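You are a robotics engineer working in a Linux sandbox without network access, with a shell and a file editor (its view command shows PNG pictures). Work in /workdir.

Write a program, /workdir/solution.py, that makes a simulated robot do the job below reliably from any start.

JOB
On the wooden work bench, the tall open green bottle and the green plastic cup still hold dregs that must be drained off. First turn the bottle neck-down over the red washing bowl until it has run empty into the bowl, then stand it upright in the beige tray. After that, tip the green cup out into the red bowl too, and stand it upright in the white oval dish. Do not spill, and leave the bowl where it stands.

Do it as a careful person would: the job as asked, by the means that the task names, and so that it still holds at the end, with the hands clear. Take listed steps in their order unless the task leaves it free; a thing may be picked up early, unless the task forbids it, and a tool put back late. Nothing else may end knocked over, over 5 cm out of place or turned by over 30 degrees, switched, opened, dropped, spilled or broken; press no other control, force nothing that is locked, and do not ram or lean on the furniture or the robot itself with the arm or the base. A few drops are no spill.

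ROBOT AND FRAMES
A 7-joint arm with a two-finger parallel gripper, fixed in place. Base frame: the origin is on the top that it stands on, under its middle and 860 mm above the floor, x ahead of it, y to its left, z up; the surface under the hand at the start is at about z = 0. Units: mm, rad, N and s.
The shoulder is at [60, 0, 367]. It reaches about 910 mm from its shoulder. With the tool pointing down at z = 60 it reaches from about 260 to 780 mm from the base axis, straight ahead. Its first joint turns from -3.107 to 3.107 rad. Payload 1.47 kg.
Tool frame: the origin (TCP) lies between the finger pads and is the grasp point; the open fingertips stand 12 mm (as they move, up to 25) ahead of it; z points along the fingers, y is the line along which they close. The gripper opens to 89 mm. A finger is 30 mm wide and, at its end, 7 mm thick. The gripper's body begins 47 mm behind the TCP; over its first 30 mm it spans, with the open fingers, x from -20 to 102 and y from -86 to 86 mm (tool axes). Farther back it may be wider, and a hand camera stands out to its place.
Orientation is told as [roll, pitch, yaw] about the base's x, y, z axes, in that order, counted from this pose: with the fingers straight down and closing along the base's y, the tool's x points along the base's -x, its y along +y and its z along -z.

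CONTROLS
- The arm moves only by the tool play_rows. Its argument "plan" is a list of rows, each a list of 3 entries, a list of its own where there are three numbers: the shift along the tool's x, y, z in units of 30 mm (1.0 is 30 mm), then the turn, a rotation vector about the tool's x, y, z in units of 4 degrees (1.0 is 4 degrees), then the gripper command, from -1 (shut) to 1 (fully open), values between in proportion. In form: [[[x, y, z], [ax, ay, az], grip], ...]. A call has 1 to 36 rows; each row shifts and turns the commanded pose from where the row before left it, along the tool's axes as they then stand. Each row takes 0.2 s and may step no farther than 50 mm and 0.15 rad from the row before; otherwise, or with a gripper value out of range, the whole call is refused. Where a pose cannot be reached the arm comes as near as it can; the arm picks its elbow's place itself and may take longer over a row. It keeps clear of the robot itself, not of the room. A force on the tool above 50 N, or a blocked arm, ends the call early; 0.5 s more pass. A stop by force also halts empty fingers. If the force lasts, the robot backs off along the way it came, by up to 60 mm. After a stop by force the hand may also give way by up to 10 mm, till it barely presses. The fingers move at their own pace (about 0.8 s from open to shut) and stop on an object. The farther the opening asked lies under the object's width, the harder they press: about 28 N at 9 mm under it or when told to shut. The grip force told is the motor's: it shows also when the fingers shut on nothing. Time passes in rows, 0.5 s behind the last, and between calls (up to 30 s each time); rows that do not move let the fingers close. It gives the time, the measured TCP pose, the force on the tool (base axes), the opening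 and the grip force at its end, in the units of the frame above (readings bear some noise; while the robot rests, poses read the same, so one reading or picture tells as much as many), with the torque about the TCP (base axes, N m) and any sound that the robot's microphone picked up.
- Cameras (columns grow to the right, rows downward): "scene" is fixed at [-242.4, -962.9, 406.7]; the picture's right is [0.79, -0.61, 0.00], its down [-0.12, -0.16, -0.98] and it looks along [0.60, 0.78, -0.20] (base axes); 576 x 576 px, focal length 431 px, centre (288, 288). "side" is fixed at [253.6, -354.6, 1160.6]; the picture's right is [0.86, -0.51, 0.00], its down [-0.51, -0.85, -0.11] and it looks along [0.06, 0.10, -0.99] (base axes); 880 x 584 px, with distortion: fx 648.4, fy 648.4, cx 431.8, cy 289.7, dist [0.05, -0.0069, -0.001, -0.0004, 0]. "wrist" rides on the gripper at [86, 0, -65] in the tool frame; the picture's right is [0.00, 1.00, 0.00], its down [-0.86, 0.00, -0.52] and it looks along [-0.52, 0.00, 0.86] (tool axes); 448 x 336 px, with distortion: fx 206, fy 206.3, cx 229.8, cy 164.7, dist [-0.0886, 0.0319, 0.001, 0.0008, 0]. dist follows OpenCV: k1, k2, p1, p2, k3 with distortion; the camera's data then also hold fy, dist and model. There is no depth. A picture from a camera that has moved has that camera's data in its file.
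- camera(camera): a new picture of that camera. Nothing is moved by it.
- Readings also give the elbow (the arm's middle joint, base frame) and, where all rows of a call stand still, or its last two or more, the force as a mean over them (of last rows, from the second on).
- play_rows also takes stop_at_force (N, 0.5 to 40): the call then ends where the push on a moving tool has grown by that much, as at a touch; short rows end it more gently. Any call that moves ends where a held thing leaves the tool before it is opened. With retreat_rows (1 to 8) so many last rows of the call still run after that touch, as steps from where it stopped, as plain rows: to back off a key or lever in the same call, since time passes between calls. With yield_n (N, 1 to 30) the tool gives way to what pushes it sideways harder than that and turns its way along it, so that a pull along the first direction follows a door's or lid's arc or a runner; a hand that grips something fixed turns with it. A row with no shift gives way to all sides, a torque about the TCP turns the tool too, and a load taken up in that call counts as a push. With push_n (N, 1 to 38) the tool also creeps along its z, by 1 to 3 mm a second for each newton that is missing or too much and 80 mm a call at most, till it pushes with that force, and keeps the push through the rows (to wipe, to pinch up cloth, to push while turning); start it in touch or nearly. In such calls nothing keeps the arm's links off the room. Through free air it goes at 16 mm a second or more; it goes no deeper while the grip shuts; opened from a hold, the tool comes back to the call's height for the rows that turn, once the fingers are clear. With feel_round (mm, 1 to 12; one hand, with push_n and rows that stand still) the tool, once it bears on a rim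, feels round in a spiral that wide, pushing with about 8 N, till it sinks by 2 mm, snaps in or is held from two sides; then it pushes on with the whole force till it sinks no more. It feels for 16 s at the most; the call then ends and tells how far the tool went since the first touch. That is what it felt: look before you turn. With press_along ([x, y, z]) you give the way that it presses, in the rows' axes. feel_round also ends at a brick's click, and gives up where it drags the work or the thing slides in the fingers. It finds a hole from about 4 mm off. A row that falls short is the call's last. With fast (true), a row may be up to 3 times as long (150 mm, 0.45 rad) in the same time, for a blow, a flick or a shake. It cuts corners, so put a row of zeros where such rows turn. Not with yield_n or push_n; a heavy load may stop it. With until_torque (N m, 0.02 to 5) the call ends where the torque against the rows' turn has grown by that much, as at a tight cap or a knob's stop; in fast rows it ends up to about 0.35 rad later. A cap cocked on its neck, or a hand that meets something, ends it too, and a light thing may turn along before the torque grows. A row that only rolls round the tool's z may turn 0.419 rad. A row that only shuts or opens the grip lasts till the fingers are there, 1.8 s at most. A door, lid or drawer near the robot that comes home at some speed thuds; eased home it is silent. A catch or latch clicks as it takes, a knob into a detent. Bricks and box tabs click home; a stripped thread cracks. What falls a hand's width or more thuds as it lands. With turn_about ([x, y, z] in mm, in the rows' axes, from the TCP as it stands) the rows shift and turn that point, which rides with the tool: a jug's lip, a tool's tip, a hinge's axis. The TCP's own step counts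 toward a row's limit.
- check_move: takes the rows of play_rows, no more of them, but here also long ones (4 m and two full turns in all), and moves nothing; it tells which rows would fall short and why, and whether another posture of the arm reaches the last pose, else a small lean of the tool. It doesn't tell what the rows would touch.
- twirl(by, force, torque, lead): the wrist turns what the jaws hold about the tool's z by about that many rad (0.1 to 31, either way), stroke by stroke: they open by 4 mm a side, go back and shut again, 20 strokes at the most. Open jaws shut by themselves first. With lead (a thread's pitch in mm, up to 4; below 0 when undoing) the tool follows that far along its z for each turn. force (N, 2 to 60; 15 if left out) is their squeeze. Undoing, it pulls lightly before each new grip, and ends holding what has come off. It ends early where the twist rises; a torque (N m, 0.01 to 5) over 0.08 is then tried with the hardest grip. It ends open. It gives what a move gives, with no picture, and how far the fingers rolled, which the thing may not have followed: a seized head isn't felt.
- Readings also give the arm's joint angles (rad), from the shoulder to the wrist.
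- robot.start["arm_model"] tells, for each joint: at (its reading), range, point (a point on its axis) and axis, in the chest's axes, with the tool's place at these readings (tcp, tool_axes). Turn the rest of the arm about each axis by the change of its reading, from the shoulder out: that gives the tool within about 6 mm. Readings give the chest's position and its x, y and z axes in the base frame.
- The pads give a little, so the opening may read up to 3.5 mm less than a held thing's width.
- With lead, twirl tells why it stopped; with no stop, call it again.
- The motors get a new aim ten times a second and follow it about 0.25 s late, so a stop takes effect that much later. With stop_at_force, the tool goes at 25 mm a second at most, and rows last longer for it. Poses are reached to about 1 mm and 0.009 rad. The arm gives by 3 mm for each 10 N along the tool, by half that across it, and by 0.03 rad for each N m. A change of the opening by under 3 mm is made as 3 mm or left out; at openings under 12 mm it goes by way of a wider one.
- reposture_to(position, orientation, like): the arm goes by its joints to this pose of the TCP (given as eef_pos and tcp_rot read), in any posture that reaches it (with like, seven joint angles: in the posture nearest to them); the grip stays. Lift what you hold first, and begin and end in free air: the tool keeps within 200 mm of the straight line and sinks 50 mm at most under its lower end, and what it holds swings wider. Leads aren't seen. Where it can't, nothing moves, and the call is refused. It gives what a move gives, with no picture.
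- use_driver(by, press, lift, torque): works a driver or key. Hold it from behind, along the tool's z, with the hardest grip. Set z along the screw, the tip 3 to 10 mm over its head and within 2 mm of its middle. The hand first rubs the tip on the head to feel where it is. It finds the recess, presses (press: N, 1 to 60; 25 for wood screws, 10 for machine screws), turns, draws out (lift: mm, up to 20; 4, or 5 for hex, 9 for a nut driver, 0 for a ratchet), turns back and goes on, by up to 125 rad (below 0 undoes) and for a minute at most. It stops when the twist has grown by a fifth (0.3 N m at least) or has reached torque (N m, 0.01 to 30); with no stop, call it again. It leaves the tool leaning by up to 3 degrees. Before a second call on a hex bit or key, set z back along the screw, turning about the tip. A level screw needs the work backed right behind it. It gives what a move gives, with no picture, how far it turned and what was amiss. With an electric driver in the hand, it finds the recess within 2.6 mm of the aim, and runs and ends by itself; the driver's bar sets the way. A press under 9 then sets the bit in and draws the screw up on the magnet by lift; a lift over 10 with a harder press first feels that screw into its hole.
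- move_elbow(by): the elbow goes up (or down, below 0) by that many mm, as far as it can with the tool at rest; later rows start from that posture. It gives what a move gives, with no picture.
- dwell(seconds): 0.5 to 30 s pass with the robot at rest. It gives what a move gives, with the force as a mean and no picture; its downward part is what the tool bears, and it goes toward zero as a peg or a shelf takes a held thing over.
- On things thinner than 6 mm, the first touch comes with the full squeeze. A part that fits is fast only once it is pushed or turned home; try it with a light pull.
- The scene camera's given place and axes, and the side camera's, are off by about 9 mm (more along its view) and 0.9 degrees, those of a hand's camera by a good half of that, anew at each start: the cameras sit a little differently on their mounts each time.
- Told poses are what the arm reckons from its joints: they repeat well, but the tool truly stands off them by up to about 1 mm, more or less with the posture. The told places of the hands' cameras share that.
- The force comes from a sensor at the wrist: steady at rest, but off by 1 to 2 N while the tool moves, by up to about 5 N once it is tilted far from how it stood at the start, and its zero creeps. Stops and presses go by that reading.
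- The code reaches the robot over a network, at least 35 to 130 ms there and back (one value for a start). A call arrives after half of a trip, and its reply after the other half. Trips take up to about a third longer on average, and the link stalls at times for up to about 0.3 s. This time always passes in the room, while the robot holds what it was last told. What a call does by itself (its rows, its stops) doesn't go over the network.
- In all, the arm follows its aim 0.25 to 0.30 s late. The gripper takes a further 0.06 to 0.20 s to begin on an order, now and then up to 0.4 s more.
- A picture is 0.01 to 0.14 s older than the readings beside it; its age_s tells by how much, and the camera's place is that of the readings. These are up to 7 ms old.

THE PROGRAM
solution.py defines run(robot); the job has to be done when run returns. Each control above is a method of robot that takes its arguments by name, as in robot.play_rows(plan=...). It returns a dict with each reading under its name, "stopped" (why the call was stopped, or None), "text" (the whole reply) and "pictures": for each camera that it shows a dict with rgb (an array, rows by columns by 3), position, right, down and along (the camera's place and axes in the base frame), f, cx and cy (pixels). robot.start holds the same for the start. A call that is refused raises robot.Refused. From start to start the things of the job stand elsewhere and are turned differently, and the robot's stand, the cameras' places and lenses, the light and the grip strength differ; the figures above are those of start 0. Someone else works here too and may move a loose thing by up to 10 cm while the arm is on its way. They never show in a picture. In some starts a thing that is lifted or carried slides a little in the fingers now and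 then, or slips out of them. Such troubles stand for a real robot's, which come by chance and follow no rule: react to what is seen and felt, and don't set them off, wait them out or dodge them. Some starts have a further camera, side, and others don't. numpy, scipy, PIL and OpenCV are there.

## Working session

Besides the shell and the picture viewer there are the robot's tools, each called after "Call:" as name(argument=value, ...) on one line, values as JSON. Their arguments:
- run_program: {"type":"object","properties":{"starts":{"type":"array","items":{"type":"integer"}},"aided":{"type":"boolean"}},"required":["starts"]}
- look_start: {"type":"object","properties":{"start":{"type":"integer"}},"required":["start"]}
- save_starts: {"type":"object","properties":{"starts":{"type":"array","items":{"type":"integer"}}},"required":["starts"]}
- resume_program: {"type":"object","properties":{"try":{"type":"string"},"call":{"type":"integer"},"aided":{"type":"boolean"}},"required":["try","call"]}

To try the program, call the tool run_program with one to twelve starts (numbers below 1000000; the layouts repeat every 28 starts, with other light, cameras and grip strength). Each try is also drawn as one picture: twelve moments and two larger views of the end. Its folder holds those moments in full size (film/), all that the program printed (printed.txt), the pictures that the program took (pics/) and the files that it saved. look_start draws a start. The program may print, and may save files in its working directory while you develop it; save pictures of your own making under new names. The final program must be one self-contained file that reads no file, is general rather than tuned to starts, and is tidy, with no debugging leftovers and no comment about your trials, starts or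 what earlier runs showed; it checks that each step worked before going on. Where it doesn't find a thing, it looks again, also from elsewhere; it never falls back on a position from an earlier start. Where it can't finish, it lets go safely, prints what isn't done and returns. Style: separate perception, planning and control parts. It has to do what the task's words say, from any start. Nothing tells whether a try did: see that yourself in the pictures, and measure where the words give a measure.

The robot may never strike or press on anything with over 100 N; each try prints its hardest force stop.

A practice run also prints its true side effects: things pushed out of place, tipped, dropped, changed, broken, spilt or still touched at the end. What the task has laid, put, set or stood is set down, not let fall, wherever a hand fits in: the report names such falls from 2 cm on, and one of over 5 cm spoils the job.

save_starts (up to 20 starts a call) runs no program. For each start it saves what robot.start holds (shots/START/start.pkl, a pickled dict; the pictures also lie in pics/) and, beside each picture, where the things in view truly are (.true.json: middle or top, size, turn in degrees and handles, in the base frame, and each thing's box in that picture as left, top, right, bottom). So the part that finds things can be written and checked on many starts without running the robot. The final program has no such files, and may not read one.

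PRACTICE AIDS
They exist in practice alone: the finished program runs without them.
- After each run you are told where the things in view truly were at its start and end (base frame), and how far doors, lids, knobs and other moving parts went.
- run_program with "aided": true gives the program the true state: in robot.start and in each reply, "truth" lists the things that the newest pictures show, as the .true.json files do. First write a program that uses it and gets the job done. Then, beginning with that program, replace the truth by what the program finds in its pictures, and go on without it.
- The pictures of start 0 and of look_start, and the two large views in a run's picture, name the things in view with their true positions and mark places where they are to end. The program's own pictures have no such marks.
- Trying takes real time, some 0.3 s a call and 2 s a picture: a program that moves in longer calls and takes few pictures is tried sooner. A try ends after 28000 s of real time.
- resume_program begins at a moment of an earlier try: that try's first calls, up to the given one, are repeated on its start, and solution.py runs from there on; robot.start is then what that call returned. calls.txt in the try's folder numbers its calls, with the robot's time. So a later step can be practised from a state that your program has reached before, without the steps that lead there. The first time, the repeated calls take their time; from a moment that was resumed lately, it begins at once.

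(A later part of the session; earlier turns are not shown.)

Call:
run_program(starts=[1,7,11,12,17,20,25,34,42,49], aided=true)

```text
start 1: the program ran to its end; ended at 15 s after 12 calls; force stops 0; side effects: none; picture: runs/008_start1/film.png
truly, at the start (base frame, mm): toilet cleaner bottle middle [212.0, 252.0, 132.0], turned 136.0 degrees; washing bowl middle [375.0, 108.0, 40.0], turned 33.0 degrees; welcome tray middle [556.0, 283.0, 18.0], turned 123.0 degrees; dosing cup middle [452.0, 483.0, 35.0], turned 177.0 degrees; soap dish middle [585.0, 575.0, 26.0], turned -179.0 degrees
truly, at the end (base frame, mm): toilet cleaner bottle middle [212.0, 252.0, 132.0], turned 136.0 degrees; washing bowl middle [375.0, 108.0, 40.0], turned 33.0 degrees; welcome tray middle [556.0, 283.0, 18.0], turned 123.0 degrees; dosing cup middle [452.0, 483.0, 35.0], turned 177.0 degrees; soap dish middle [585.0, 575.0, 26.0], turned -179.0 degrees; guest shampoo bottle middle [727.0, 1.0, 509.0], turned -128.0 degrees
truly, parts that move: electric toothbrush on button slides from 0 (shut) to 3 (open) mm: -0 at the start, -0 to -0 on the way, -0 at the end

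start 7: the program ran to its end; ended at 15 s after 13 calls; force stops 0; side effects: none; picture: runs/008_start7/film.png
truly, at the start (base frame, mm): toilet cleaner bottle middle [197.0, 284.0, 132.0], turned -134.0 degrees; washing bowl middle [436.0, 173.0, 40.0], turned -135.0 degrees; welcome tray middle [666.0, 335.0, 18.0], turned 39.0 degrees; dosing cup middle [401.0, 428.0, 35.0], turned 172.0 degrees; soap dish middle [631.0, 602.0, 26.0], turned -115.0 degrees; white toothbrush head middle [310.0, 2.0, 185.0], turned -135.0 degrees; electric toothbrush on button middle [301.0, 10.0, 115.0], slid to -0.0 (shut 0.0, open 3.0); guest shampoo bottle middle [707.0, -21.0, 509.0], turned -136.0 degrees; guest shower gel bottle middle [653.0, -72.0, 509.0], turned -132.0 degrees; guest shampoo bottle middle [735.0, 7.0, 509.0], turned -130.0 degrees; guest shampoo bottle middle [763.0, 37.0, 509.0], turned -128.0 degrees; guest shower gel bottle middle [623.0, -101.0, 509.0], turned -139.0 degrees; electric toothbrush middle [311.0, 0.0, 86.0], turned -135.0 degrees; guest shampoo cap middle [707.0, -21.0, 544.0], turned -136.0 degrees; guest shower gel cap middle [653.0, -72.0, 544.0], turned -132.0 degrees; guest shampoo cap middle [735.0, 7.0, 544.0], turned -130.0 degrees
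truly, at the end (base frame, mm): toilet cleaner bottle middle [197.0, 284.0, 132.0], turned -134.0 degrees; washing bowl middle [436.0, 173.0, 40.0], turned -135.0 degrees; welcome tray middle [666.0, 335.0, 18.0], turned 39.0 degrees; dosing cup middle [401.0, 428.0, 35.0], turned 172.0 degrees; soap dish middle [631.0, 602.0, 26.0], turned -115.0 degrees; white toothbrush head middle [310.0, 2.0, 185.0], turned -135.0 degrees; guest shampoo bottle middle [763.0, 37.0, 509.0], turned -128.0 degrees; guest shampoo bottle middle [735.0, 7.0, 509.0], turned -130.0 degrees
truly, parts that move: electric toothbrush on button slides from 0 (shut) to 3 (open) mm: -0 at the start, -0 to -0 on the way, -0 at the end

start 11: the program ran to its end; ended at 14 s after 12 calls; force stops 0; side effects: none; picture: runs/008_start11/film.png
truly, at the start (base frame, mm): toilet cleaner bottle middle [110.0, -174.0, 132.0], turned 74.0 degrees; washing bowl middle [147.0, -438.0, 40.0], turned 133.0 degrees; welcome tray middle [327.0, -619.0, 18.0], turned -146.0 degrees; dosing cup middle [413.0, -393.0, 35.0], turned 125.0 degrees; soap dish middle [518.0, -517.0, 26.0], turned 109.0 degrees; guest shampoo cap middle [-42.0, -212.0, 74.0], turned 145.0 degrees; guest shampoo bottle middle [-42.0, -212.0, 39.0], turned 145.0 degrees; guest shower gel cap middle [-106.0, -191.0, 74.0], turned 120.0 degrees; electric toothbrush on button middle [10.0, -301.0, 115.0], slid to -0.0 (shut 0.0, open 3.0); white toothbrush head middle [2.0, -310.0, 185.0], turned 135.0 degrees; guest shower gel bottle middle [-106.0, -191.0, 39.0], turned 120.0 degrees; electric toothbrush middle [0.0, -311.0, 86.0], turned 135.0 degrees
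truly, at the end (base frame, mm): toilet cleaner bottle middle [110.0, -174.0, 132.0], turned 74.0 degrees; washing bowl middle [147.0, -438.0, 40.0], turned 133.0 degrees; welcome tray middle [327.0, -619.0, 18.0], turned -146.0 degrees; dosing cup middle [413.0, -393.0, 35.0], turned 125.0 degrees; soap dish middle [518.0, -517.0, 26.0], turned 109.0 degrees; white toothbrush head middle [2.0, -310.0, 185.0], turned 135.0 degrees; guest shampoo bottle middle [7.0, -735.0, 509.0], turned 140.0 degrees; guest shampoo bottle middle [37.0, -763.0, 509.0], turned 142.0 degrees; guest shampoo bottle middle [-21.0, -707.0, 509.0], turned 134.0 degrees; guest shampoo cap middle [7.0, -735.0, 544.0], turned 140.0 degrees; guest shampoo cap middle [37.0, -763.0, 544.0], turned 142.0 degrees; guest shampoo cap middle [-21.0, -707.0, 544.0], turned 134.0 degrees; guest shower gel bottle middle [-72.0, -653.0, 509.0], turned 138.0 degrees; guest shower gel cap middle [-72.0, -653.0, 544.0], turned 138.0 degrees; guest shower gel bottle middle [-101.0, -623.0, 509.0], turned 131.0 degrees
truly, parts that move: electric toothbrush on button slides from 0 (shut) to 3 (open) mm: -0 at the start, -0 to -0 on the way, -0 at the end

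start 12: the program ran to its end; ended at 16 s after 13 calls; force stops 0; side effects: none; picture: runs/008_start12/film.png
truly, at the start (base frame, mm): toilet cleaner bottle middle [577.0, -611.0, 132.0], turned 29.0 degrees; washing bowl middle [641.0, -377.0, 40.0], turned -141.0 degrees; welcome tray middle [414.0, -203.0, 18.0], turned -132.0 degrees; dosing cup middle [357.0, -435.0, 35.0], turned -150.0 degrees; soap dish middle [197.0, -306.0, 26.0], turned -138.0 degrees
truly, at the end (base frame, mm): toilet cleaner bottle middle [577.0, -611.0, 132.0], turned 29.0 degrees; washing bowl middle [641.0, -377.0, 40.0], turned -141.0 degrees; welcome tray middle [414.0, -203.0, 18.0], turned -132.0 degrees; dosing cup middle [357.0, -435.0, 35.0], turned -150.0 degrees; soap dish middle [197.0, -306.0, 26.0], turned -138.0 degrees; guest shampoo bottle middle [741.0, -15.0, 509.0], turned -38.0 degrees; guest shampoo bottle middle [771.0, -43.0, 509.0], turned -40.0 degrees; guest shampoo cap middle [741.0, -15.0, 544.0], turned -38.0 degrees; guest shampoo cap middle [771.0, -43.0, 544.0], turned -40.0 degrees; guest shampoo bottle middle [799.0, -70.0, 509.0], turned -46.0 degrees; guest shampoo cap middle [799.0, -70.0, 544.0], turned -46.0 degrees; guest shower gel bottle middle [850.0, -125.0, 509.0], turned -42.0 degrees

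start 17: the program ran to its end; ended at 15 s after 13 calls; force stops 0; side effects: none; picture: runs/008_start17/film.png
truly, at the start (base frame, mm): toilet cleaner bottle middle [215.0, -26.0, 132.0], turned -137.0 degrees; washing bowl middle [438.0, -160.0, 40.0], turned 75.0 degrees; welcome tray middle [698.0, -167.0, 18.0], turned 108.0 degrees; dosing cup middle [521.0, 52.0, 35.0], turned 130.0 degrees; soap dish middle [893.0, 14.0, 26.0], turned 114.0 degrees; guest conditioner bottle middle [254.0, -514.0, 509.0], turned -174.0 degrees; guest shower gel bottle middle [329.0, -513.0, 509.0], turned 177.0 degrees; guest conditioner bottle middle [213.0, -515.0, 509.0], turned -178.0 degrees; guest shower gel bottle middle [369.0, -512.0, 509.0], turned 176.0 degrees; guest shower gel cap middle [329.0, -513.0, 544.0], turned 177.0 degrees; guest shower gel cap middle [369.0, -512.0, 544.0], turned 176.0 degrees; guest shower gel bottle middle [411.0, -512.0, 509.0], turned -177.0 degrees; guest shower gel bottle middle [330.0, -556.0, 509.0], turned 176.0 degrees; guest shower gel cap middle [411.0, -512.0, 544.0], turned -177.0 degrees; guest body lotion bottle middle [139.0, -516.0, 509.0], turned -174.0 degrees; guest shower gel bottle middle [370.0, -554.0, 509.0], turned -175.0 degrees
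truly, at the end (base frame, mm): toilet cleaner bottle middle [215.0, -26.0, 132.0], turned -137.0 degrees; washing bowl middle [438.0, -160.0, 40.0], turned 75.0 degrees; welcome tray middle [698.0, -167.0, 18.0], turned 108.0 degrees; dosing cup middle [521.0, 52.0, 35.0], turned 130.0 degrees; soap dish middle [893.0, 14.0, 26.0], turned 114.0 degrees; white toothbrush head middle [220.0, -218.0, 185.0], turned -180.0 degrees

start 20: the program ran to its end; ended at 17 s after 13 calls; force stops 0; side effects: none; picture: runs/008_start20/film.png
truly, at the start (base frame, mm): toilet cleaner bottle middle [548.0, -660.0, 132.0], turned 54.0 degrees; washing bowl middle [622.0, -398.0, 40.0], turned 132.0 degrees; welcome tray middle [429.0, -140.0, 18.0], turned -154.0 degrees; dosing cup middle [347.0, -400.0, 35.0], turned -1.0 degrees; soap dish middle [224.0, -277.0, 26.0], turned -95.0 degrees; hose washer middle [612.0, 163.0, 426.0], turned -49.0 degrees; thread tape reel middle [613.0, 166.0, 356.0], turned -45.0 degrees; brass nipple middle [533.0, 247.0, 363.0], turned -43.0 degrees; hose washer middle [642.0, 191.0, 426.0], turned -39.0 degrees; shower aerators drawer middle [576.0, 255.0, 440.0], slid to 0.0 (shut 0.0, open 110.0); washer seals drawer middle [658.0, 174.0, 440.0], slid to 0.0 (shut 0.0, open 110.0); nipples drawer middle [576.0, 255.0, 365.0], slid to 0.0 (shut 0.0, open 110.0); tape drawer middle [658.0, 174.0, 365.0], slid to 0.0 (shut 0.0, open 110.0); brass nipple middle [558.0, 274.0, 363.0], turned -39.0 degrees; end caps drawer middle [576.0, 255.0, 515.0], slid to 0.0 (shut 0.0, open 110.0); mat suckers drawer middle [658.0, 174.0, 515.0], slid to 0.0 (shut 0.0, open 110.0)
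truly, at the end (base frame, mm): toilet cleaner bottle middle [548.0, -660.0, 132.0], turned 54.0 degrees; washing bowl middle [622.0, -398.0, 40.0], turned 132.0 degrees; welcome tray middle [429.0, -140.0, 18.0], turned -154.0 degrees; dosing cup middle [347.0, -400.0, 35.0], turned -1.0 degrees; soap dish middle [224.0, -277.0, 26.0], turned -95.0 degrees; white toothbrush head middle [776.0, -468.0, 185.0], turned -45.0 degrees
truly, parts that move: shower aerators drawer slides from 0 (shut) to 110 (open) mm: 0 at the start, 0 to 0 on the way, 0 at the end; washer seals drawer slides from 0 (shut) to 110 (open) mm: 0 at the start, 0 to 0 on the way, 0 at the end; nipples drawer slides from 0 (shut) to 110 (open) mm: 0 at the start, 0 to 0 on the way, 0 at the end; tape drawer slides from 0 (shut) to 110 (open) mm: 0 at the start, 0 to 0 on the way, 0 at the end; end caps drawer slides from 0 (shut) to 110 (open) mm: 0 at the start, 0 to 0 on the way, 0 at the end; mat suckers drawer slides from 0 (shut) to 110 (open) mm: 0 at the start, 0 to 0 on the way, 0 at the end

start 25: the program ran to its end; ended at 14 s after 12 calls; force stops 0; side effects: none; picture: runs/008_start25/film.png
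truly, at the start (base frame, mm): toilet cleaner bottle middle [363.0, 427.0, 132.0], turned 95.0 degrees; washing bowl middle [258.0, 277.0, 40.0], turned 109.0 degrees; welcome tray middle [671.0, 335.0, 18.0], turned -140.0 degrees; dosing cup middle [510.0, 489.0, 35.0], turned -103.0 degrees; soap dish middle [618.0, 622.0, 26.0], turned -89.0 degrees
truly, at the end (base frame, mm): toilet cleaner bottle middle [363.0, 427.0, 132.0], turned 95.0 degrees; washing bowl middle [258.0, 277.0, 40.0], turned 109.0 degrees; welcome tray middle [671.0, 335.0, 18.0], turned -140.0 degrees; dosing cup middle [510.0, 489.0, 35.0], turned -103.0 degrees; soap dish middle [618.0, 622.0, 26.0], turned -89.0 degrees; white toothbrush head middle [310.0, 2.0, 185.0], turned -135.0 degrees; guest shampoo bottle middle [763.0, 37.0, 509.0], turned -128.0 degrees; guest shampoo bottle middle [735.0, 7.0, 509.0], turned -130.0 degrees
truly, parts that move: electric toothbrush on button slides from 0 (shut) to 3 (open) mm: -0 at the start, -0 to -0 on the way, -0 at the end

start 34: the program ran to its end; ended at 14 s after 13 calls; force stops 0; side effects: none; picture: runs/008_start34/film.png
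truly, at the start (base frame, mm): toilet cleaner bottle middle [383.0, 89.0, 132.0], turned -86.0 degrees; washing bowl middle [398.0, -169.0, 40.0], turned 103.0 degrees; welcome tray middle [682.0, -219.0, 18.0], turned 34.0 degrees; dosing cup middle [528.0, 104.0, 35.0], turned -177.0 degrees; soap dish middle [723.0, 25.0, 26.0], turned -5.0 degrees; white toothbrush head middle [220.0, -218.0, 185.0], turned -180.0 degrees; electric toothbrush on button middle [220.0, -206.0, 115.0], slid to -0.0 (shut 0.0, open 3.0); electric toothbrush middle [220.0, -220.0, 86.0], turned -180.0 degrees
truly, at the end (base frame, mm): toilet cleaner bottle middle [383.0, 89.0, 132.0], turned -86.0 degrees; washing bowl middle [398.0, -169.0, 40.0], turned 103.0 degrees; welcome tray middle [682.0, -219.0, 18.0], turned 34.0 degrees; dosing cup middle [528.0, 104.0, 35.0], turned -177.0 degrees; soap dish middle [723.0, 25.0, 26.0], turned -5.0 degrees; white toothbrush head middle [220.0, -218.0, 185.0], turned -180.0 degrees; guest shampoo bottle middle [565.0, -513.0, 509.0], turned -173.0 degrees; guest shampoo bottle middle [525.0, -514.0, 509.0], turned -175.0 degrees; guest shampoo bottle middle [485.0, -515.0, 509.0], turned 179.0 degrees; guest shampoo cap middle [565.0, -513.0, 544.0], turned -173.0 degrees; guest shampoo cap middle [525.0, -514.0, 544.0], turned -175.0 degrees; guest shampoo cap middle [485.0, -515.0, 544.0], turned 179.0 degrees
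truly, parts that move: electric toothbrush on button slides from 0 (shut) to 3 (open) mm: -0 at the start, -0 to -0 on the way, -0 at the end

start 42: the program ran to its end; ended at 14 s after 13 calls; force stops 0; side effects: none; picture: runs/008_start42/film.png
truly, at the start (base frame, mm): toilet cleaner bottle middle [862.0, -66.0, 132.0], turned 162.0 degrees; washing bowl middle [631.0, 153.0, 40.0], turned 177.0 degrees; welcome tray middle [325.0, 158.0, 18.0], turned 96.0 degrees; dosing cup middle [713.0, -70.0, 35.0], turned 127.0 degrees; soap dish middle [336.0, -83.0, 26.0], turned -33.0 degrees
truly, at the end (base frame, mm): toilet cleaner bottle middle [862.0, -66.0, 132.0], turned 162.0 degrees; washing bowl middle [631.0, 153.0, 40.0], turned 177.0 degrees; welcome tray middle [325.0, 158.0, 18.0], turned 96.0 degrees; dosing cup middle [713.0, -70.0, 35.0], turned 127.0 degrees; soap dish middle [336.0, -83.0, 26.0], turned -33.0 degrees; white toothbrush head middle [830.0, 168.0, 185.0], turned 0.0 degrees; guest shampoo bottle middle [565.0, 465.0, 509.0], turned -1.0 degrees; guest shampoo bottle middle [525.0, 464.0, 509.0], turned 5.0 degrees; guest shower gel bottle middle [639.0, 462.0, 509.0], turned 3.0 degrees; guest shampoo bottle middle [485.0, 463.0, 509.0], turned 7.0 degrees; guest shampoo cap middle [565.0, 465.0, 544.0], turned -1.0 degrees; guest shampoo cap middle [525.0, 464.0, 544.0], turned 5.0 degrees; guest shower gel cap middle [639.0, 462.0, 544.0], turned 3.0 degrees; guest shower gel bottle middle [681.0, 462.0, 509.0], turned -4.0 degrees; electric toothbrush on button middle [830.0, 156.0, 115.0], slid to -0.0 (shut 0.0, open 3.0); guest shampoo cap middle [485.0, 463.0, 544.0], turned 7.0 degrees
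truly, parts that move: electric toothbrush on button slides from 0 (shut) to 3 (open) mm: -0 at the start, -0 to -0 on the way, -0 at the end

start 49: the program ran to its end; ended at 14 s after 12 calls; force stops 0; side effects: none; picture: runs/008_start49/film.png
truly, at the start (base frame, mm): toilet cleaner bottle middle [213.0, 327.0, 132.0], turned -4.0 degrees; washing bowl middle [383.0, 158.0, 40.0], turned -40.0 degrees; welcome tray middle [615.0, 361.0, 18.0], turned -135.0 degrees; dosing cup middle [398.0, 467.0, 35.0], turned -61.0 degrees; soap dish middle [583.0, 530.0, 26.0], turned -145.0 degrees
truly, at the end (base frame, mm): toilet cleaner bottle middle [213.0, 327.0, 132.0], turned -4.0 degrees; washing bowl middle [383.0, 158.0, 40.0], turned -40.0 degrees; welcome tray middle [615.0, 361.0, 18.0], turned -135.0 degrees; dosing cup middle [398.0, 467.0, 35.0], turned -61.0 degrees; soap dish middle [583.0, 530.0, 26.0], turned -145.0 degrees; white toothbrush head middle [310.0, 2.0, 185.0], turned -135.0 degrees; guest shampoo bottle middle [735.0, 7.0, 509.0], turned -130.0 degrees
truly, parts that move: electric toothbrush on button slides from 0 (shut) to 3 (open) mm: -0 at the start, -0 to -0 on the way, -0 at the end
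```

```bash
cd /workdir; ls; ls parts dev runs; cat parts/1_geometry.py parts/2_shapes.py
```

```text
crops.py
dev
mont.py
parts
pics
runs
shots
solution.py
start0
tabl.py
v
dev:
__pycache__
along.pkl
bdir.py
carve.py
cols.py
data.py
hull.pkl
kin0.py
ortho.py
ovl.py
showhull.py
sil.py
src.py
surv.py

parts:
1_geometry.py
2_shapes.py
3_arm.py
5_space.py
7_control.py

runs:
003_start2
004_start2
005_start0
005_start5
006_start5
008_start1
008_start11
008_start12
008_start17
008_start20
008_start25
008_start34
008_start42
008_start49
008_start7
"""Drain the green bottle and the green cup into the red bowl, then put each in its place.

Parts: geometry, shapes, the arm's model, perception, planning, control and the job itself.
Lengths are in mm, angles in rad, and poses are 4 x 4 matrices in the base frame.
"""
import itertools
from dataclasses import dataclass, field, replace

import cv2
import numpy as np
from scipy import ndimage, optimize
from scipy.spatial.transform import Rotation


class Trouble(Exception):
    """A step could not be done."""


# ======================================================================================
# Geometry
# ======================================================================================

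UP = np.array([0.0, 0.0, 1.0])
FINGERS_DOWN = np.diag([-1.0, 1.0, -1.0])


def transform(rotation=np.eye(3), position=np.zeros(3)):
    """Poses from rotations and positions; leading axes broadcast."""
    rotation, position = np.asarray(rotation, float), np.asarray(position, float)
    poses = np.zeros(np.broadcast_shapes(rotation.shape[:-2], position.shape[:-1]) + (4, 4))
    poses[..., :3, :3], poses[..., :3, 3], poses[..., 3, 3] = rotation, position, 1.0
    return poses


def inverse(poses):
    back = np.swapaxes(poses[..., :3, :3], -1, -2)
    return transform(back, -(back @ poses[..., :3, 3:])[..., 0])


def apply(poses, points):
    """Points (n x 3) carried by one or many poses."""
    return points @ np.swapaxes(poses[..., :3, :3], -1, -2) + poses[..., None, :3, 3]


def shifted(poses, offset):
    return transform(position=offset) @ poses


def turn(axis, angle):
    """Rotations about the coordinate axis of that number."""
    cos, sin = np.cos(angle), np.sin(angle)
    i, j = (axis + 1) % 3, (axis + 2) % 3
    out = np.zeros(np.shape(angle) + (3, 3))
    out[..., axis, axis] = 1.0
    out[..., i, i], out[..., i, j], out[..., j, i], out[..., j, j] = cos, -sin, sin, cos
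    return out


def rotation_vector(rotations):
    r = rotations
    axis = 0.5 * np.stack([r[..., 2, 1] - r[..., 1, 2], r[..., 0, 2] - r[..., 2, 0],
                           r[..., 1, 0] - r[..., 0, 1]], -1)
    sin = np.linalg.norm(axis, axis=-1, keepdims=True)
    cos = 0.5 * (np.trace(r, axis1=-2, axis2=-1)[..., None] - 1.0)
    return axis * np.arctan2(sin, cos) / np.maximum(sin, 1e-9)


def nudged(pose, change):
    """The pose after a shift (3 numbers) and a turn (3 numbers) in its own axes."""
    return pose @ transform(cv2.Rodrigues(np.array(change[3:], float))[0], change[:3])


def blend(first, last, part):
    """The pose that lies this part of the way from one pose to another."""
    step = inverse(first) @ last
    return nudged(first, part * np.r_[step[:3, 3], rotation_vector(step[:3, :3])])


def gap(first, last):
    """Distance and angle between poses."""
    step = inverse(first) @ last
    return (np.linalg.norm(step[..., :3, 3], axis=-1),
            np.linalg.norm(rotation_vector(step[..., :3, :3]), axis=-1))


def unit(vectors):
    return vectors / np.maximum(np.linalg.norm(vectors, axis=-1, keepdims=True), 1e-9)


def wrap(angle, period=2 * np.pi):
    return (angle + period / 2) % period - period / 2


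def bearing(vectors):
    return np.arctan2(vectors[..., 1], vectors[..., 0])


def heading(angle):
    return np.stack([np.cos(angle), np.sin(angle), np.zeros(np.shape(angle))], -1)


def lean(poses):
    """Angle between a pose's z axis and the vertical."""
    return np.arccos(np.clip(poses[..., 2, 2], -1.0, 1.0))


def standing(x, y, yaw, z=0.0):
    return transform(turn(2, yaw), np.stack(np.broadcast_arrays(x, y, z), -1))


def combinations(*choices):
    """One array for each list of choices, together holding all their combinations."""
    return [grid.ravel() for grid in np.meshgrid(*choices, indexing="ij")]


# ======================================================================================
# Shapes of the things
# ======================================================================================

@dataclass(frozen=True)
class Shape:
    """A thing in its own frame: origin under its middle, x along its length, z up."""
    colour: str
    rings: tuple        # sections (z, half length, half width, squareness), from the bottom up
    blocks: tuple       # its room: (half length, half width, corner radius, height)
    balls: tuple = ()   # its room when carried: (z, radius)
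    floor: float = 0.0  # height at which something stands in it

    @property
    def height(self):
        return self.rings[-1][0]

    @property
    def round(self):
        return all(length == width for _, length, width, _ in self.rings)

    def ring(self, index, count=48, grow=0.0):
        z, length, width, squareness = self.rings[index]
        x, y, _ = heading(np.arange(count) * 2 * np.pi / count).T
        scale = (np.abs(x) ** squareness + np.abs(y) ** squareness) ** (-1 / squareness)
        return np.c_[(length + grow) * x * scale, (width + grow) * y * scale, np.full(count, z)]


SHAPES = {
    "bottle": Shape("green",
                    ((0, 40, 31, 2.6), (6, 44, 35, 2.6), (168, 44, 35, 2.6), (185, 41, 33, 2.5),
                     (210, 31, 27, 2.3), (235, 19, 19, 2), (243, 16, 16, 2), (263, 16, 16, 2)),
                    ((45, 36, 25, 200), (34, 30, 28, 232), (19, 19, 19, 264)),
                    ((25, 48), (65, 46), (105, 46), (145, 46), (180, 44), (215, 33), (248, 23))),
    "cup": Shape("green", ((0, 27, 27, 2), (70, 35.5, 35.5, 2)), ((36, 36, 36, 71),),
                 ((21, 35), (52, 40))),
    "bowl": Shape("red", ((0, 85, 85, 2), (81, 116, 116, 2)), ((117, 117, 117, 82),)),
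    "tray": Shape("beige", ((0, 104, 64, 9), (35, 110, 70, 9)), ((111, 71, 15, 36),), floor=5.0),
    "dish": Shape("white", ((30, 40, 27, 2), (53, 70, 48, 2)), ((71, 49, 45, 54),), floor=33.0),
}
TALLEST = 275.0  # nothing on the bench stands higher


@dataclass
class Scene:
    """What is known of the bench and the things on it."""
    along: np.ndarray = None  # along the bench, from the robot towards the things
    back: np.ndarray = None   # towards the wall
    things: dict = field(default_factory=dict)  # name: pose
    clutter: object = None    # everything else on the bench

    def place(self, along, back, z=0.0):
        along, back, z = (np.asarray(part, float)[..., None] for part in (along, back, z))
        return along * self.along + back * self.back + z * UP
```

```bash
cd /workdir; cat parts/3_arm.py parts/5_space.py parts/7_control.py
```

```text
# ======================================================================================
# The arm's model
# ======================================================================================

SHOULDER = np.array([60.0, 0.0, 367.0])
HAND_CAMERA = transform(np.array([[0, 1, 0], [-0.856, 0, -0.517], [-0.517, 0, 0.856]]).T,
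                        [86.0, 0.0, -65.0])
FINGERS_SIDEWAYS = np.array([[0.0, 0.0, 1.0], [0.0, -1.0, 0.0], [1.0, 0.0, 0.0]])
FULL_OPENING = 89.0
HAND = 7

# Capsules (link, end, end, radius). Links 1 to 6 are given in the base frame with all joints
# at zero, the hand in the tool frame.
CAPSULES = [
    (1, (60, 0, 310), (60, 68, 320), 49), (1, (60, 68, 367), (60, 68, 367), 49),
    (2, (60, 68, 420), (60, 68, 485), 49), (2, (60, 10, 490), (60, 0, 560), 48),
    (3, (70, 5, 600), (112, 22, 660), 48),
    (4, (112, -60, 660), (35, -60, 735), 49), (4, (35, -5, 735), (35, 0, 810), 47),
    (5, (35, 0, 850), (35, -44, 915), 45), (5, (35, -48, 958), (35, -48, 1002), 45),
    (6, (35, 16, 1002), (-36, 0, 1000), 49), (6, (0, 0, 1030), (-41, 0, 1045), 43),
    (6, (-41, 0, 1085), (-41, 0, 1085), 42),
    (HAND, (0, -17, -130), (0, -17, -97), 40), (HAND, (0, 17, -130), (0, 17, -97), 40),
    (HAND, (0, -32, -68), (0, 32, -68), 25), (HAND, (-38, 0, -110), (-38, 0, -88), 27),
    (HAND, (45, 0, -113), (68, 0, -98), 12), (HAND, (93, 0, -77), (93, 0, -77), 21),
    (HAND, (0, -66, -63), (0, -66, -63), 23), (HAND, (0, 66, -63), (0, 66, -63), 23),
    (HAND, (0, -53, -36), (0, -46, 2), 17), (HAND, (0, 53, -36), (0, 46, 2), 17),
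]
# The stand: the plate's corners, and upright posts (x, y, radius, height).
PLATE = np.array([[-138.0, -138.0, 0.0], [142.0, 218.0, 102.0]])
COLUMN = (60.0, 0.0, 56.0, 300.0)
MAST = (-100.0, 170.0, 40.0, 1200.0)


class Arm:
    """Kinematics and a ball model of the arm, for many postures at once."""

    def __init__(self, start):
        model = start["arm_model"]
        chest = np.array(start["chest position"]).round()
        tool = transform(Rotation.from_matrix(np.array(model["tool_axes"]).T).as_matrix(),
                         chest + model["tcp"])
        undo, twists = np.eye(4), []
        for angle, point, axis in zip(model["at"], model["point"], model["axis"]):
            point = apply(undo, (chest + point)[None])[0]
            axis = undo[:3, :3] @ unit(np.array(axis))
            twist = np.zeros((4, 4))
            twist[:3, :3], twist[:3, 3] = np.cross(np.eye(3), axis), np.cross(point, axis)
            twists.append(twist)
            undo = self._spin(twist, np.array(-angle)) @ undo
        self.twists, self.tool_at_zero = np.array(twists), undo @ tool
        self.axes = self.twists[:, [2, 0, 1], [1, 2, 0]]
        self.points = np.cross(self.axes, self.twists[:, :3, 3])
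        self.range = np.array(model["range"])
        self.limits = self.range + [0.07, -0.07]
        self.limits[3] = 0.62, 3.0  # the elbow neither stretched nor quite folded
        balls = []
        for link, first, last, radius in CAPSULES:
            count = 1 + int(np.ceil(np.linalg.norm(np.subtract(last, first)) / (1.1 * radius)))
            balls += [(link, *centre, radius) for centre in np.linspace(first, last, count)]
        balls = np.array(balls)
        self.links, self.centres, self.radii = balls[:, 0].astype(int), balls[:, 1:4], balls[:, 4]

    @staticmethod
    def _spin(twist, angles):
        angles = angles[..., None, None]
        return np.eye(4) + np.sin(angles) * twist + (1 - np.cos(angles)) * (twist @ twist)

    def frames(self, joints):
        """Poses of links 1 to 6 (against the zero posture) and of the tool."""
        frames = [self._spin(self.twists[0], joints[..., 0])]
        for i in range(1, 7):
            frames.append(frames[-1] @ self._spin(self.twists[i], joints[..., i]))
        frames[-1] = frames[-1] @ self.tool_at_zero
        return frames

    def tool(self, joints):
        return self.frames(joints)[-1]

    def balls(self, joints):
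        return np.concatenate([apply(frame, self.centres[self.links == i + 1])
                               for i, frame in enumerate(self.frames(joints))], -2)

    def _error(self, tool, goals):
        spin = rotation_vector(goals[..., :3, :3] @ np.swapaxes(tool[..., :3, :3], -1, -2))
        return np.concatenate([(goals[..., :3, 3] - tool[..., :3, 3]) / 400.0, spin], -1)

    def step(self, joints, goals, damping=1e-4):
        """The least change of the joints that takes the tool to nearby goals."""
        frames = self.frames(joints)
        carriers = np.stack([frames[0]] + frames[:-1], -3)
        axes = (carriers[..., :3, :3] @ self.axes[..., None])[..., 0]
        points = (carriers[..., :3, :3] @ self.points[..., None])[..., 0] + carriers[..., :3, 3]
        levers = frames[-1][..., None, :3, 3] - points
        columns = np.concatenate([np.cross(axes, levers) / 400.0, axes], -1)
        square = np.swapaxes(columns, -1, -2) @ columns + damping * np.eye(6)
        return (columns @ np.linalg.solve(square, self._error(frames[-1], goals)[..., None]))[..., 0]

    def reaches(self, joints, goals):
        return np.abs(self._error(self.tool(joints), goals)).max(-1) < 0.003

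    def solve(self, joints, goals, rounds=30):
        """Postures for the goals, from these first guesses, and which of them succeeded."""
        for _ in range(rounds):
            step = self.step(joints, goals, 3e-3)
            step *= np.minimum(1.0, 0.5 / (np.abs(step).max(-1, keepdims=True) + 1e-9))
            joints = np.clip(joints + step, *self.limits.T)
        return joints, self.reaches(joints, goals)

    def guesses(self, goals, random):
        """Random elbow-up postures that face the goals."""
        joints = random.uniform([-1.3, -0.7, -0.5, 1.0, -3.0, -1.4, -3.0],
                                [1.3, 1.1, 0.5, 2.6, 3.0, 2.2, 3.0], (len(goals), 7))
        joints[:, 2] -= joints[:, 0]
        joints[:, 0] += bearing(goals[:, :3, 3] - SHOULDER)
        return np.clip(joints, *self.limits.T)

    def slack(self, joints):
        """How far the joint nearest to a limit is from it."""
        return np.minimum(joints - self.limits[:, 0], self.limits[:, 1] - joints).min(-1)


# ======================================================================================
# Planning: free space and ways through it
# ======================================================================================

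LEAST_ROOM = 8.0
AMPLE_ROOM = 40.0


@dataclass(frozen=True)
class Held:
    """A thing in the hand, with its pose in the tool frame."""
    name: str
    pose: np.ndarray


def carried_balls(name, poses):
    heights, radii = np.array(SHAPES[name].balls, float).T
    return apply(poses, np.outer(heights, UP)), radii


def block_distance(points, pose, block):
    """Signed distance from an upright block with rounded corners."""
    length, width, corner, height = block
    dx, dy = points[..., 0] - pose[0, 3], points[..., 1] - pose[1, 3]
    x = np.abs(dx * pose[0, 0] + dy * pose[1, 0]) - (length - corner)
    y = np.abs(dx * pose[0, 1] + dy * pose[1, 1]) - (width - corner)
    beside = np.hypot(np.maximum(x, 0), np.maximum(y, 0)) + np.minimum(np.maximum(x, y), 0) - corner
    above = points[..., 2] - pose[2, 3] - height
    return (np.hypot(np.maximum(beside, 0), np.maximum(above, 0))
            + np.minimum(np.maximum(beside, above), 0))


class Space:
    """Tells how much room the arm, and what it carries, has in a posture."""

    def __init__(self, arm, scene):
        self.arm, self.scene = arm, scene
        middle, half = PLATE.mean(0), (PLATE[1] - PLATE[0]) / 2
        self.stand = [(standing(middle[0], middle[1], 0.0), (half[0], half[1], 0.0, PLATE[1, 2]))]
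        self.stand += [(standing(x, y, 0.0), (r, r, r, top)) for x, y, r, top in (COLUMN, MAST)]
        self.outer = arm.links >= 3
        self.hand = arm.links[self.outer] == HAND
        first, second = arm.links[:, None], arm.links[None]
        camera = (second == HAND) & (arm.centres[None, :, 0] > 60)
        self.pairs = np.nonzero((second - first >= 3) | (camera & (first == 5)))

    def _back_limit(self):
        """The wall and its shelves begin somewhere behind the things."""
        depths = [pose[:3, 3] @ self.scene.back for pose in self.scene.things.values()]
        return float(np.clip(max(depths, default=0.0) + 150.0, 320.0, 390.0))

    def _from_room(self, points):
        scene = self.scene
        back = points @ scene.back
        distances = [points[..., 2] + 5.0, self._back_limit() + AMPLE_ROOM / 2 - back, back + 620.0,
                     points @ scene.along + 320.0]
        distances += [block_distance(points, pose, block) for pose, block in self.stand]
        distances.append(scene.clutter.distance(points) if scene.clutter
                         else points[..., 2] - TALLEST)
        return np.minimum.reduce(distances)

    def _from_things(self, points, names):
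        return np.minimum.reduce([np.full(points.shape[:-1], np.inf)] + [
            block_distance(points, self.scene.things[name], block)
            for name in names for block in SHAPES[name].blocks])

    def room(self, joints, touched=None, carried=None, grips=None):
        """Least clearance. The hand may touch one thing, or carry one at the poses `grips`."""
        arm = self.arm
        balls = arm.balls(joints)
        others = [name for name in self.scene.things if name not in (touched, carried)]
        points, radii = balls[..., self.outer, :], arm.radii[self.outer]
        distance = np.minimum(self._from_room(points), self._from_things(points, others))
        if touched in self.scene.things:
            distance[..., ~self.hand] = np.minimum(
                distance[..., ~self.hand], self._from_things(points[..., ~self.hand, :], [touched]))
        room = (distance - radii).min(-1)
        apart = self._between(balls, balls) - arm.radii[:, None] - arm.radii
        room = np.minimum(room, apart[..., self.pairs[0], self.pairs[1]].min(-1))
        if carried:
            points, radii = carried_balls(carried, arm.tool(joints) @ grips)
            inner = arm.links < 6
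            own = (self._between(points, balls[..., inner, :]) - arm.radii[inner]).min(-1)
            distance = np.minimum.reduce([self._from_room(points), self._from_things(points, others), own])
            room = np.minimum(room, (distance - radii).min(-1))
        return room

    @staticmethod
    def _between(first, second):
        first, second = first.astype(np.float32), second.astype(np.float32)
        squares = (first ** 2).sum(-1)[..., None] + (second ** 2).sum(-1)[..., None, :]
        return np.sqrt(np.maximum(squares - 2 * first @ np.swapaxes(second, -1, -2), 0))


def tightness(room):
    """Cost of having little room."""
    return 4.0 * np.maximum(1.0 - room / AMPLE_ROOM, 0.0) ** 2


def joint_distance(first, second):
    return np.linalg.norm((first - second) * [1.0, 1.2, 0.8, 1.0, 0.5, 0.5, 0.3], axis=-1)


class Router:
    """Finds ways between postures, as straight lines in joint space."""

    def __init__(self, space, random):
        self.space, self.arm, self.random = space, space.arm, random

    def route(self, first, last, held=None):
        """Postures to pass through, or None. What is held stays about upright."""
        def room(joints):
            if held is None:
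                return self.space.room(joints)
            upright = lean(self.arm.tool(joints) @ held.pose) < max(0.3, first_lean + 0.1)
            return np.where(upright, self.space.room(joints, None, held.name, held.pose), -100.0)

        def clear(starts, ends):
            starts, ends = (np.array(part) for part in np.broadcast_arrays(starts, ends))
            counts = 2 + np.ceil(joint_distance(starts, ends) / 0.045).astype(int)
            good = np.ones(len(starts), bool)
            for stride in (6, 1):
                line, step = np.nonzero(good[:, None] & (
                    np.arange(0, counts.max(initial=0), stride) < counts[:, None]))
                part = (step * stride / (counts[line] - 1))[:, None]
                joints = starts[line] + part * (ends[line] - starts[line])
                need = np.minimum.reduce([np.full(len(joints), margin)] + [
                    own - 3.0 + 40.0 * joint_distance(joints, end) for end, own in tips])
                good[line[room(joints) < need]] = False
            return good

        first_lean = 0.0 if held is None else lean(self.arm.tool(first) @ held.pose)
        tips = [(end, room(end[None])[0]) for end in (first, last)]
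        for margin, spread in ((30.0, 0.5), (30.0, 0.9), (22.0, 0.9), (15.0, 1.4)):
            if clear(first[None], last[None])[0]:
                return [last]
            vias = self._vias(first, last, spread, held)
            vias = vias[room(vias) > margin + 10.0]
            vias = vias[np.argsort(joint_distance(first, vias) + joint_distance(vias, last))[:160]]
            early, late = clear(first, vias), clear(vias, last)
            if (early & late).any():
                return [vias[np.argmax(early & late)], last]
            i, j = combinations(np.nonzero(early)[0], np.nonzero(late)[0])
            length = (joint_distance(first, vias[i]) + joint_distance(vias[i], vias[j])
                      + joint_distance(vias[j], last))
            order = np.argsort(length)[:200]
            good = order[clear(vias[i[order]], vias[j[order]])]
            if len(good):
                return [vias[i[good[0]]], vias[j[good[0]]], last]
        return None

    def _vias(self, first, last, spread, held, count=900):
        """Random postures between two, and postures with the tool raised above either."""
        part = np.clip(self.random.uniform(-0.25, 1.25, (count, 1)), 0.0, 1.0)
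        line = first + part * (last - first)
        scatter = spread * self.random.uniform(0.1, 1.0, (count, 1))
        vias = np.clip(line + scatter * self.random.normal(size=(count, 7)), *self.arm.limits.T)
        goals = shifted(self.arm.tool(line), [0, 0, 130] + 90 * self.random.normal(size=(count, 3)))
        if held is not None:
            axes = (goals @ held.pose)[:, :3, 2]
            righting = unit(np.cross(axes, UP)) * np.arccos(np.clip(axes[:, 2:], -1, 1))
            goals[:, :3, :3] = Rotation.from_rotvec(righting).as_matrix() @ goals[:, :3, :3]
        raised, reached = self.arm.solve(0.7 * line + 0.3 * vias, goals, 15)
        return raised[reached] if held is not None else np.r_[vias[::2], raised[reached]]

    def to_view(self, joints, target, eye, spin=None):
        """A route to a posture in which the hand camera sees the target from near `eye`."""
        count = 1200
        eyes = eye + self.random.normal(size=(count, 3)) * self.random.uniform(5, 70, (count, 1))
        along = unit(target - eyes)
        spins = self.random.uniform(-np.pi, np.pi, count)
        right = unit(np.cross(along, heading(spins)))
        cameras = np.stack([right, np.cross(along, right), along], -1) @ turn(0, -0.17)
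        goals = transform(cameras, eyes) @ inverse(HAND_CAMERA)
        guesses = self.arm.guesses(goals, self.random)
        guesses[::2] = joints
        postures, reached = self.arm.solve(guesses, goals)
        room = self.space.room(postures)
        cost = (np.linalg.norm(eyes - eye, axis=1) / 60.0 + 0.5 * joint_distance(joints, postures)
                + 2.0 * tightness(room) + 3.0 * np.maximum(0.25 - self.arm.slack(postures), 0))
        if spin is not None:
            cost += 0.8 * np.abs(wrap(spins - spin))
        usable = np.nonzero(reached & (room > 25.0))[0]
        for index in usable[np.argsort(cost[usable])[:4]]:
            route = self.route(joints, postures[index])
            if route:
                return route
        return None


# ======================================================================================
# Control
# ======================================================================================

class Driver:
    """Moves the robot and keeps its latest readings."""

    ROWS = 36

    def __init__(self, robot, arm):
        self.robot, self.arm = robot, arm
        self.grip = 1.0
        self._note(robot.start)

    def _note(self, reply):
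        self.reply = reply
        self.joints = np.array(reply["joint angles"])
        self.opening = reply["opening"]
        self.pose = transform(Rotation.from_euler("xyz", reply["tcp_rot"]).as_matrix() @ FINGERS_DOWN,
                              reply["eef_pos"])
        return reply.get("stopped")

    def picture(self, camera):
        return self.robot.camera(camera=camera)["pictures"][camera]

    def wait(self, seconds):
        """Rests, and tells the mean force on the tool."""
        self._note(self.robot.dwell(seconds=seconds))
        return np.array(self.reply.get("mean force", self.reply["force"]))

        self.grip = 2.0 * opening / FULL_OPENING - 1.0
        self._note(self.robot.play_rows(plan=[[[0, 0, 0], [0, 0, 0], self.grip]] * 3))

    def follow(self, path, speed=110.0, spin=0.45, **guards):
        """Takes the tool through these poses, easing in and out. Tells why it stopped, if it did."""
        path = np.concatenate([self.pose[None], path])
        distance, angle = gap(path[:-1], path[1:])
        clock = np.r_[0.0, np.cumsum(np.maximum(distance / speed, angle / spin) / 0.2 + 1e-9)]
        calls = int(np.ceil(clock[-1] / (self.ROWS - 4)))
        for begin, end in itertools.pairwise(np.linspace(0.0, clock[-1], calls + 1)):
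            rank = np.arange(1, int(np.ceil(end - begin)) + 4)
            pace = np.minimum(np.minimum(rank, rank[::-1]) / 4.0, 1.0)
            rows, last = [], self.pose
            for moment in begin + (end - begin) * np.cumsum(pace) / pace.sum():
                index = min(np.searchsorted(clock, moment), len(clock) - 1)
                part = (moment - clock[index - 1]) / (clock[index] - clock[index - 1])
                pose = blend(path[index - 1], path[index], part)
                step, last = inverse(last) @ pose, pose
                rows.append([(step[:3, 3] / 30.0).tolist(),
                             (np.degrees(rotation_vector(step[:3, :3])) / 4.0).tolist(), self.grip])
            stopped = self._note(self.robot.play_rows(plan=rows, **guards))
            if stopped:
                return stopped
            distance, angle = gap(self.pose, last)
            if distance > 10.0 or angle > 0.06:
                return "the tool fell short"
        return None

    def travel(self, route, stride=0.7):
        """Goes by the joints, in short stages so that the arm keeps to the route."""
        for goal in route:
            first = self.joints
            stages = int(np.ceil((np.abs(goal - first) / [1, 1, 1, 1, 1.3, 1.3, 2]).max() / stride))
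            for posture in np.linspace(first, goal, stages + 1)[1:]:
                tool = self.arm.tool(posture)
                angles = Rotation.from_matrix(tool[:3, :3] @ FINGERS_DOWN).as_euler("xyz")
                try:
                    stopped = self._note(self.robot.reposture_to(
                        position=tool[:3, 3].tolist(), orientation=angles.tolist(),
                        like=posture.tolist()))
                except self.robot.Refused as refusal:
                    return f"refused: {refusal}"
                if stopped:
                    return stopped
                astray = np.linalg.norm(self.arm.balls(self.joints) - self.arm.balls(posture), axis=1)
                if astray.max() > 30.0:
                    return "the arm took another posture"
        return None
```

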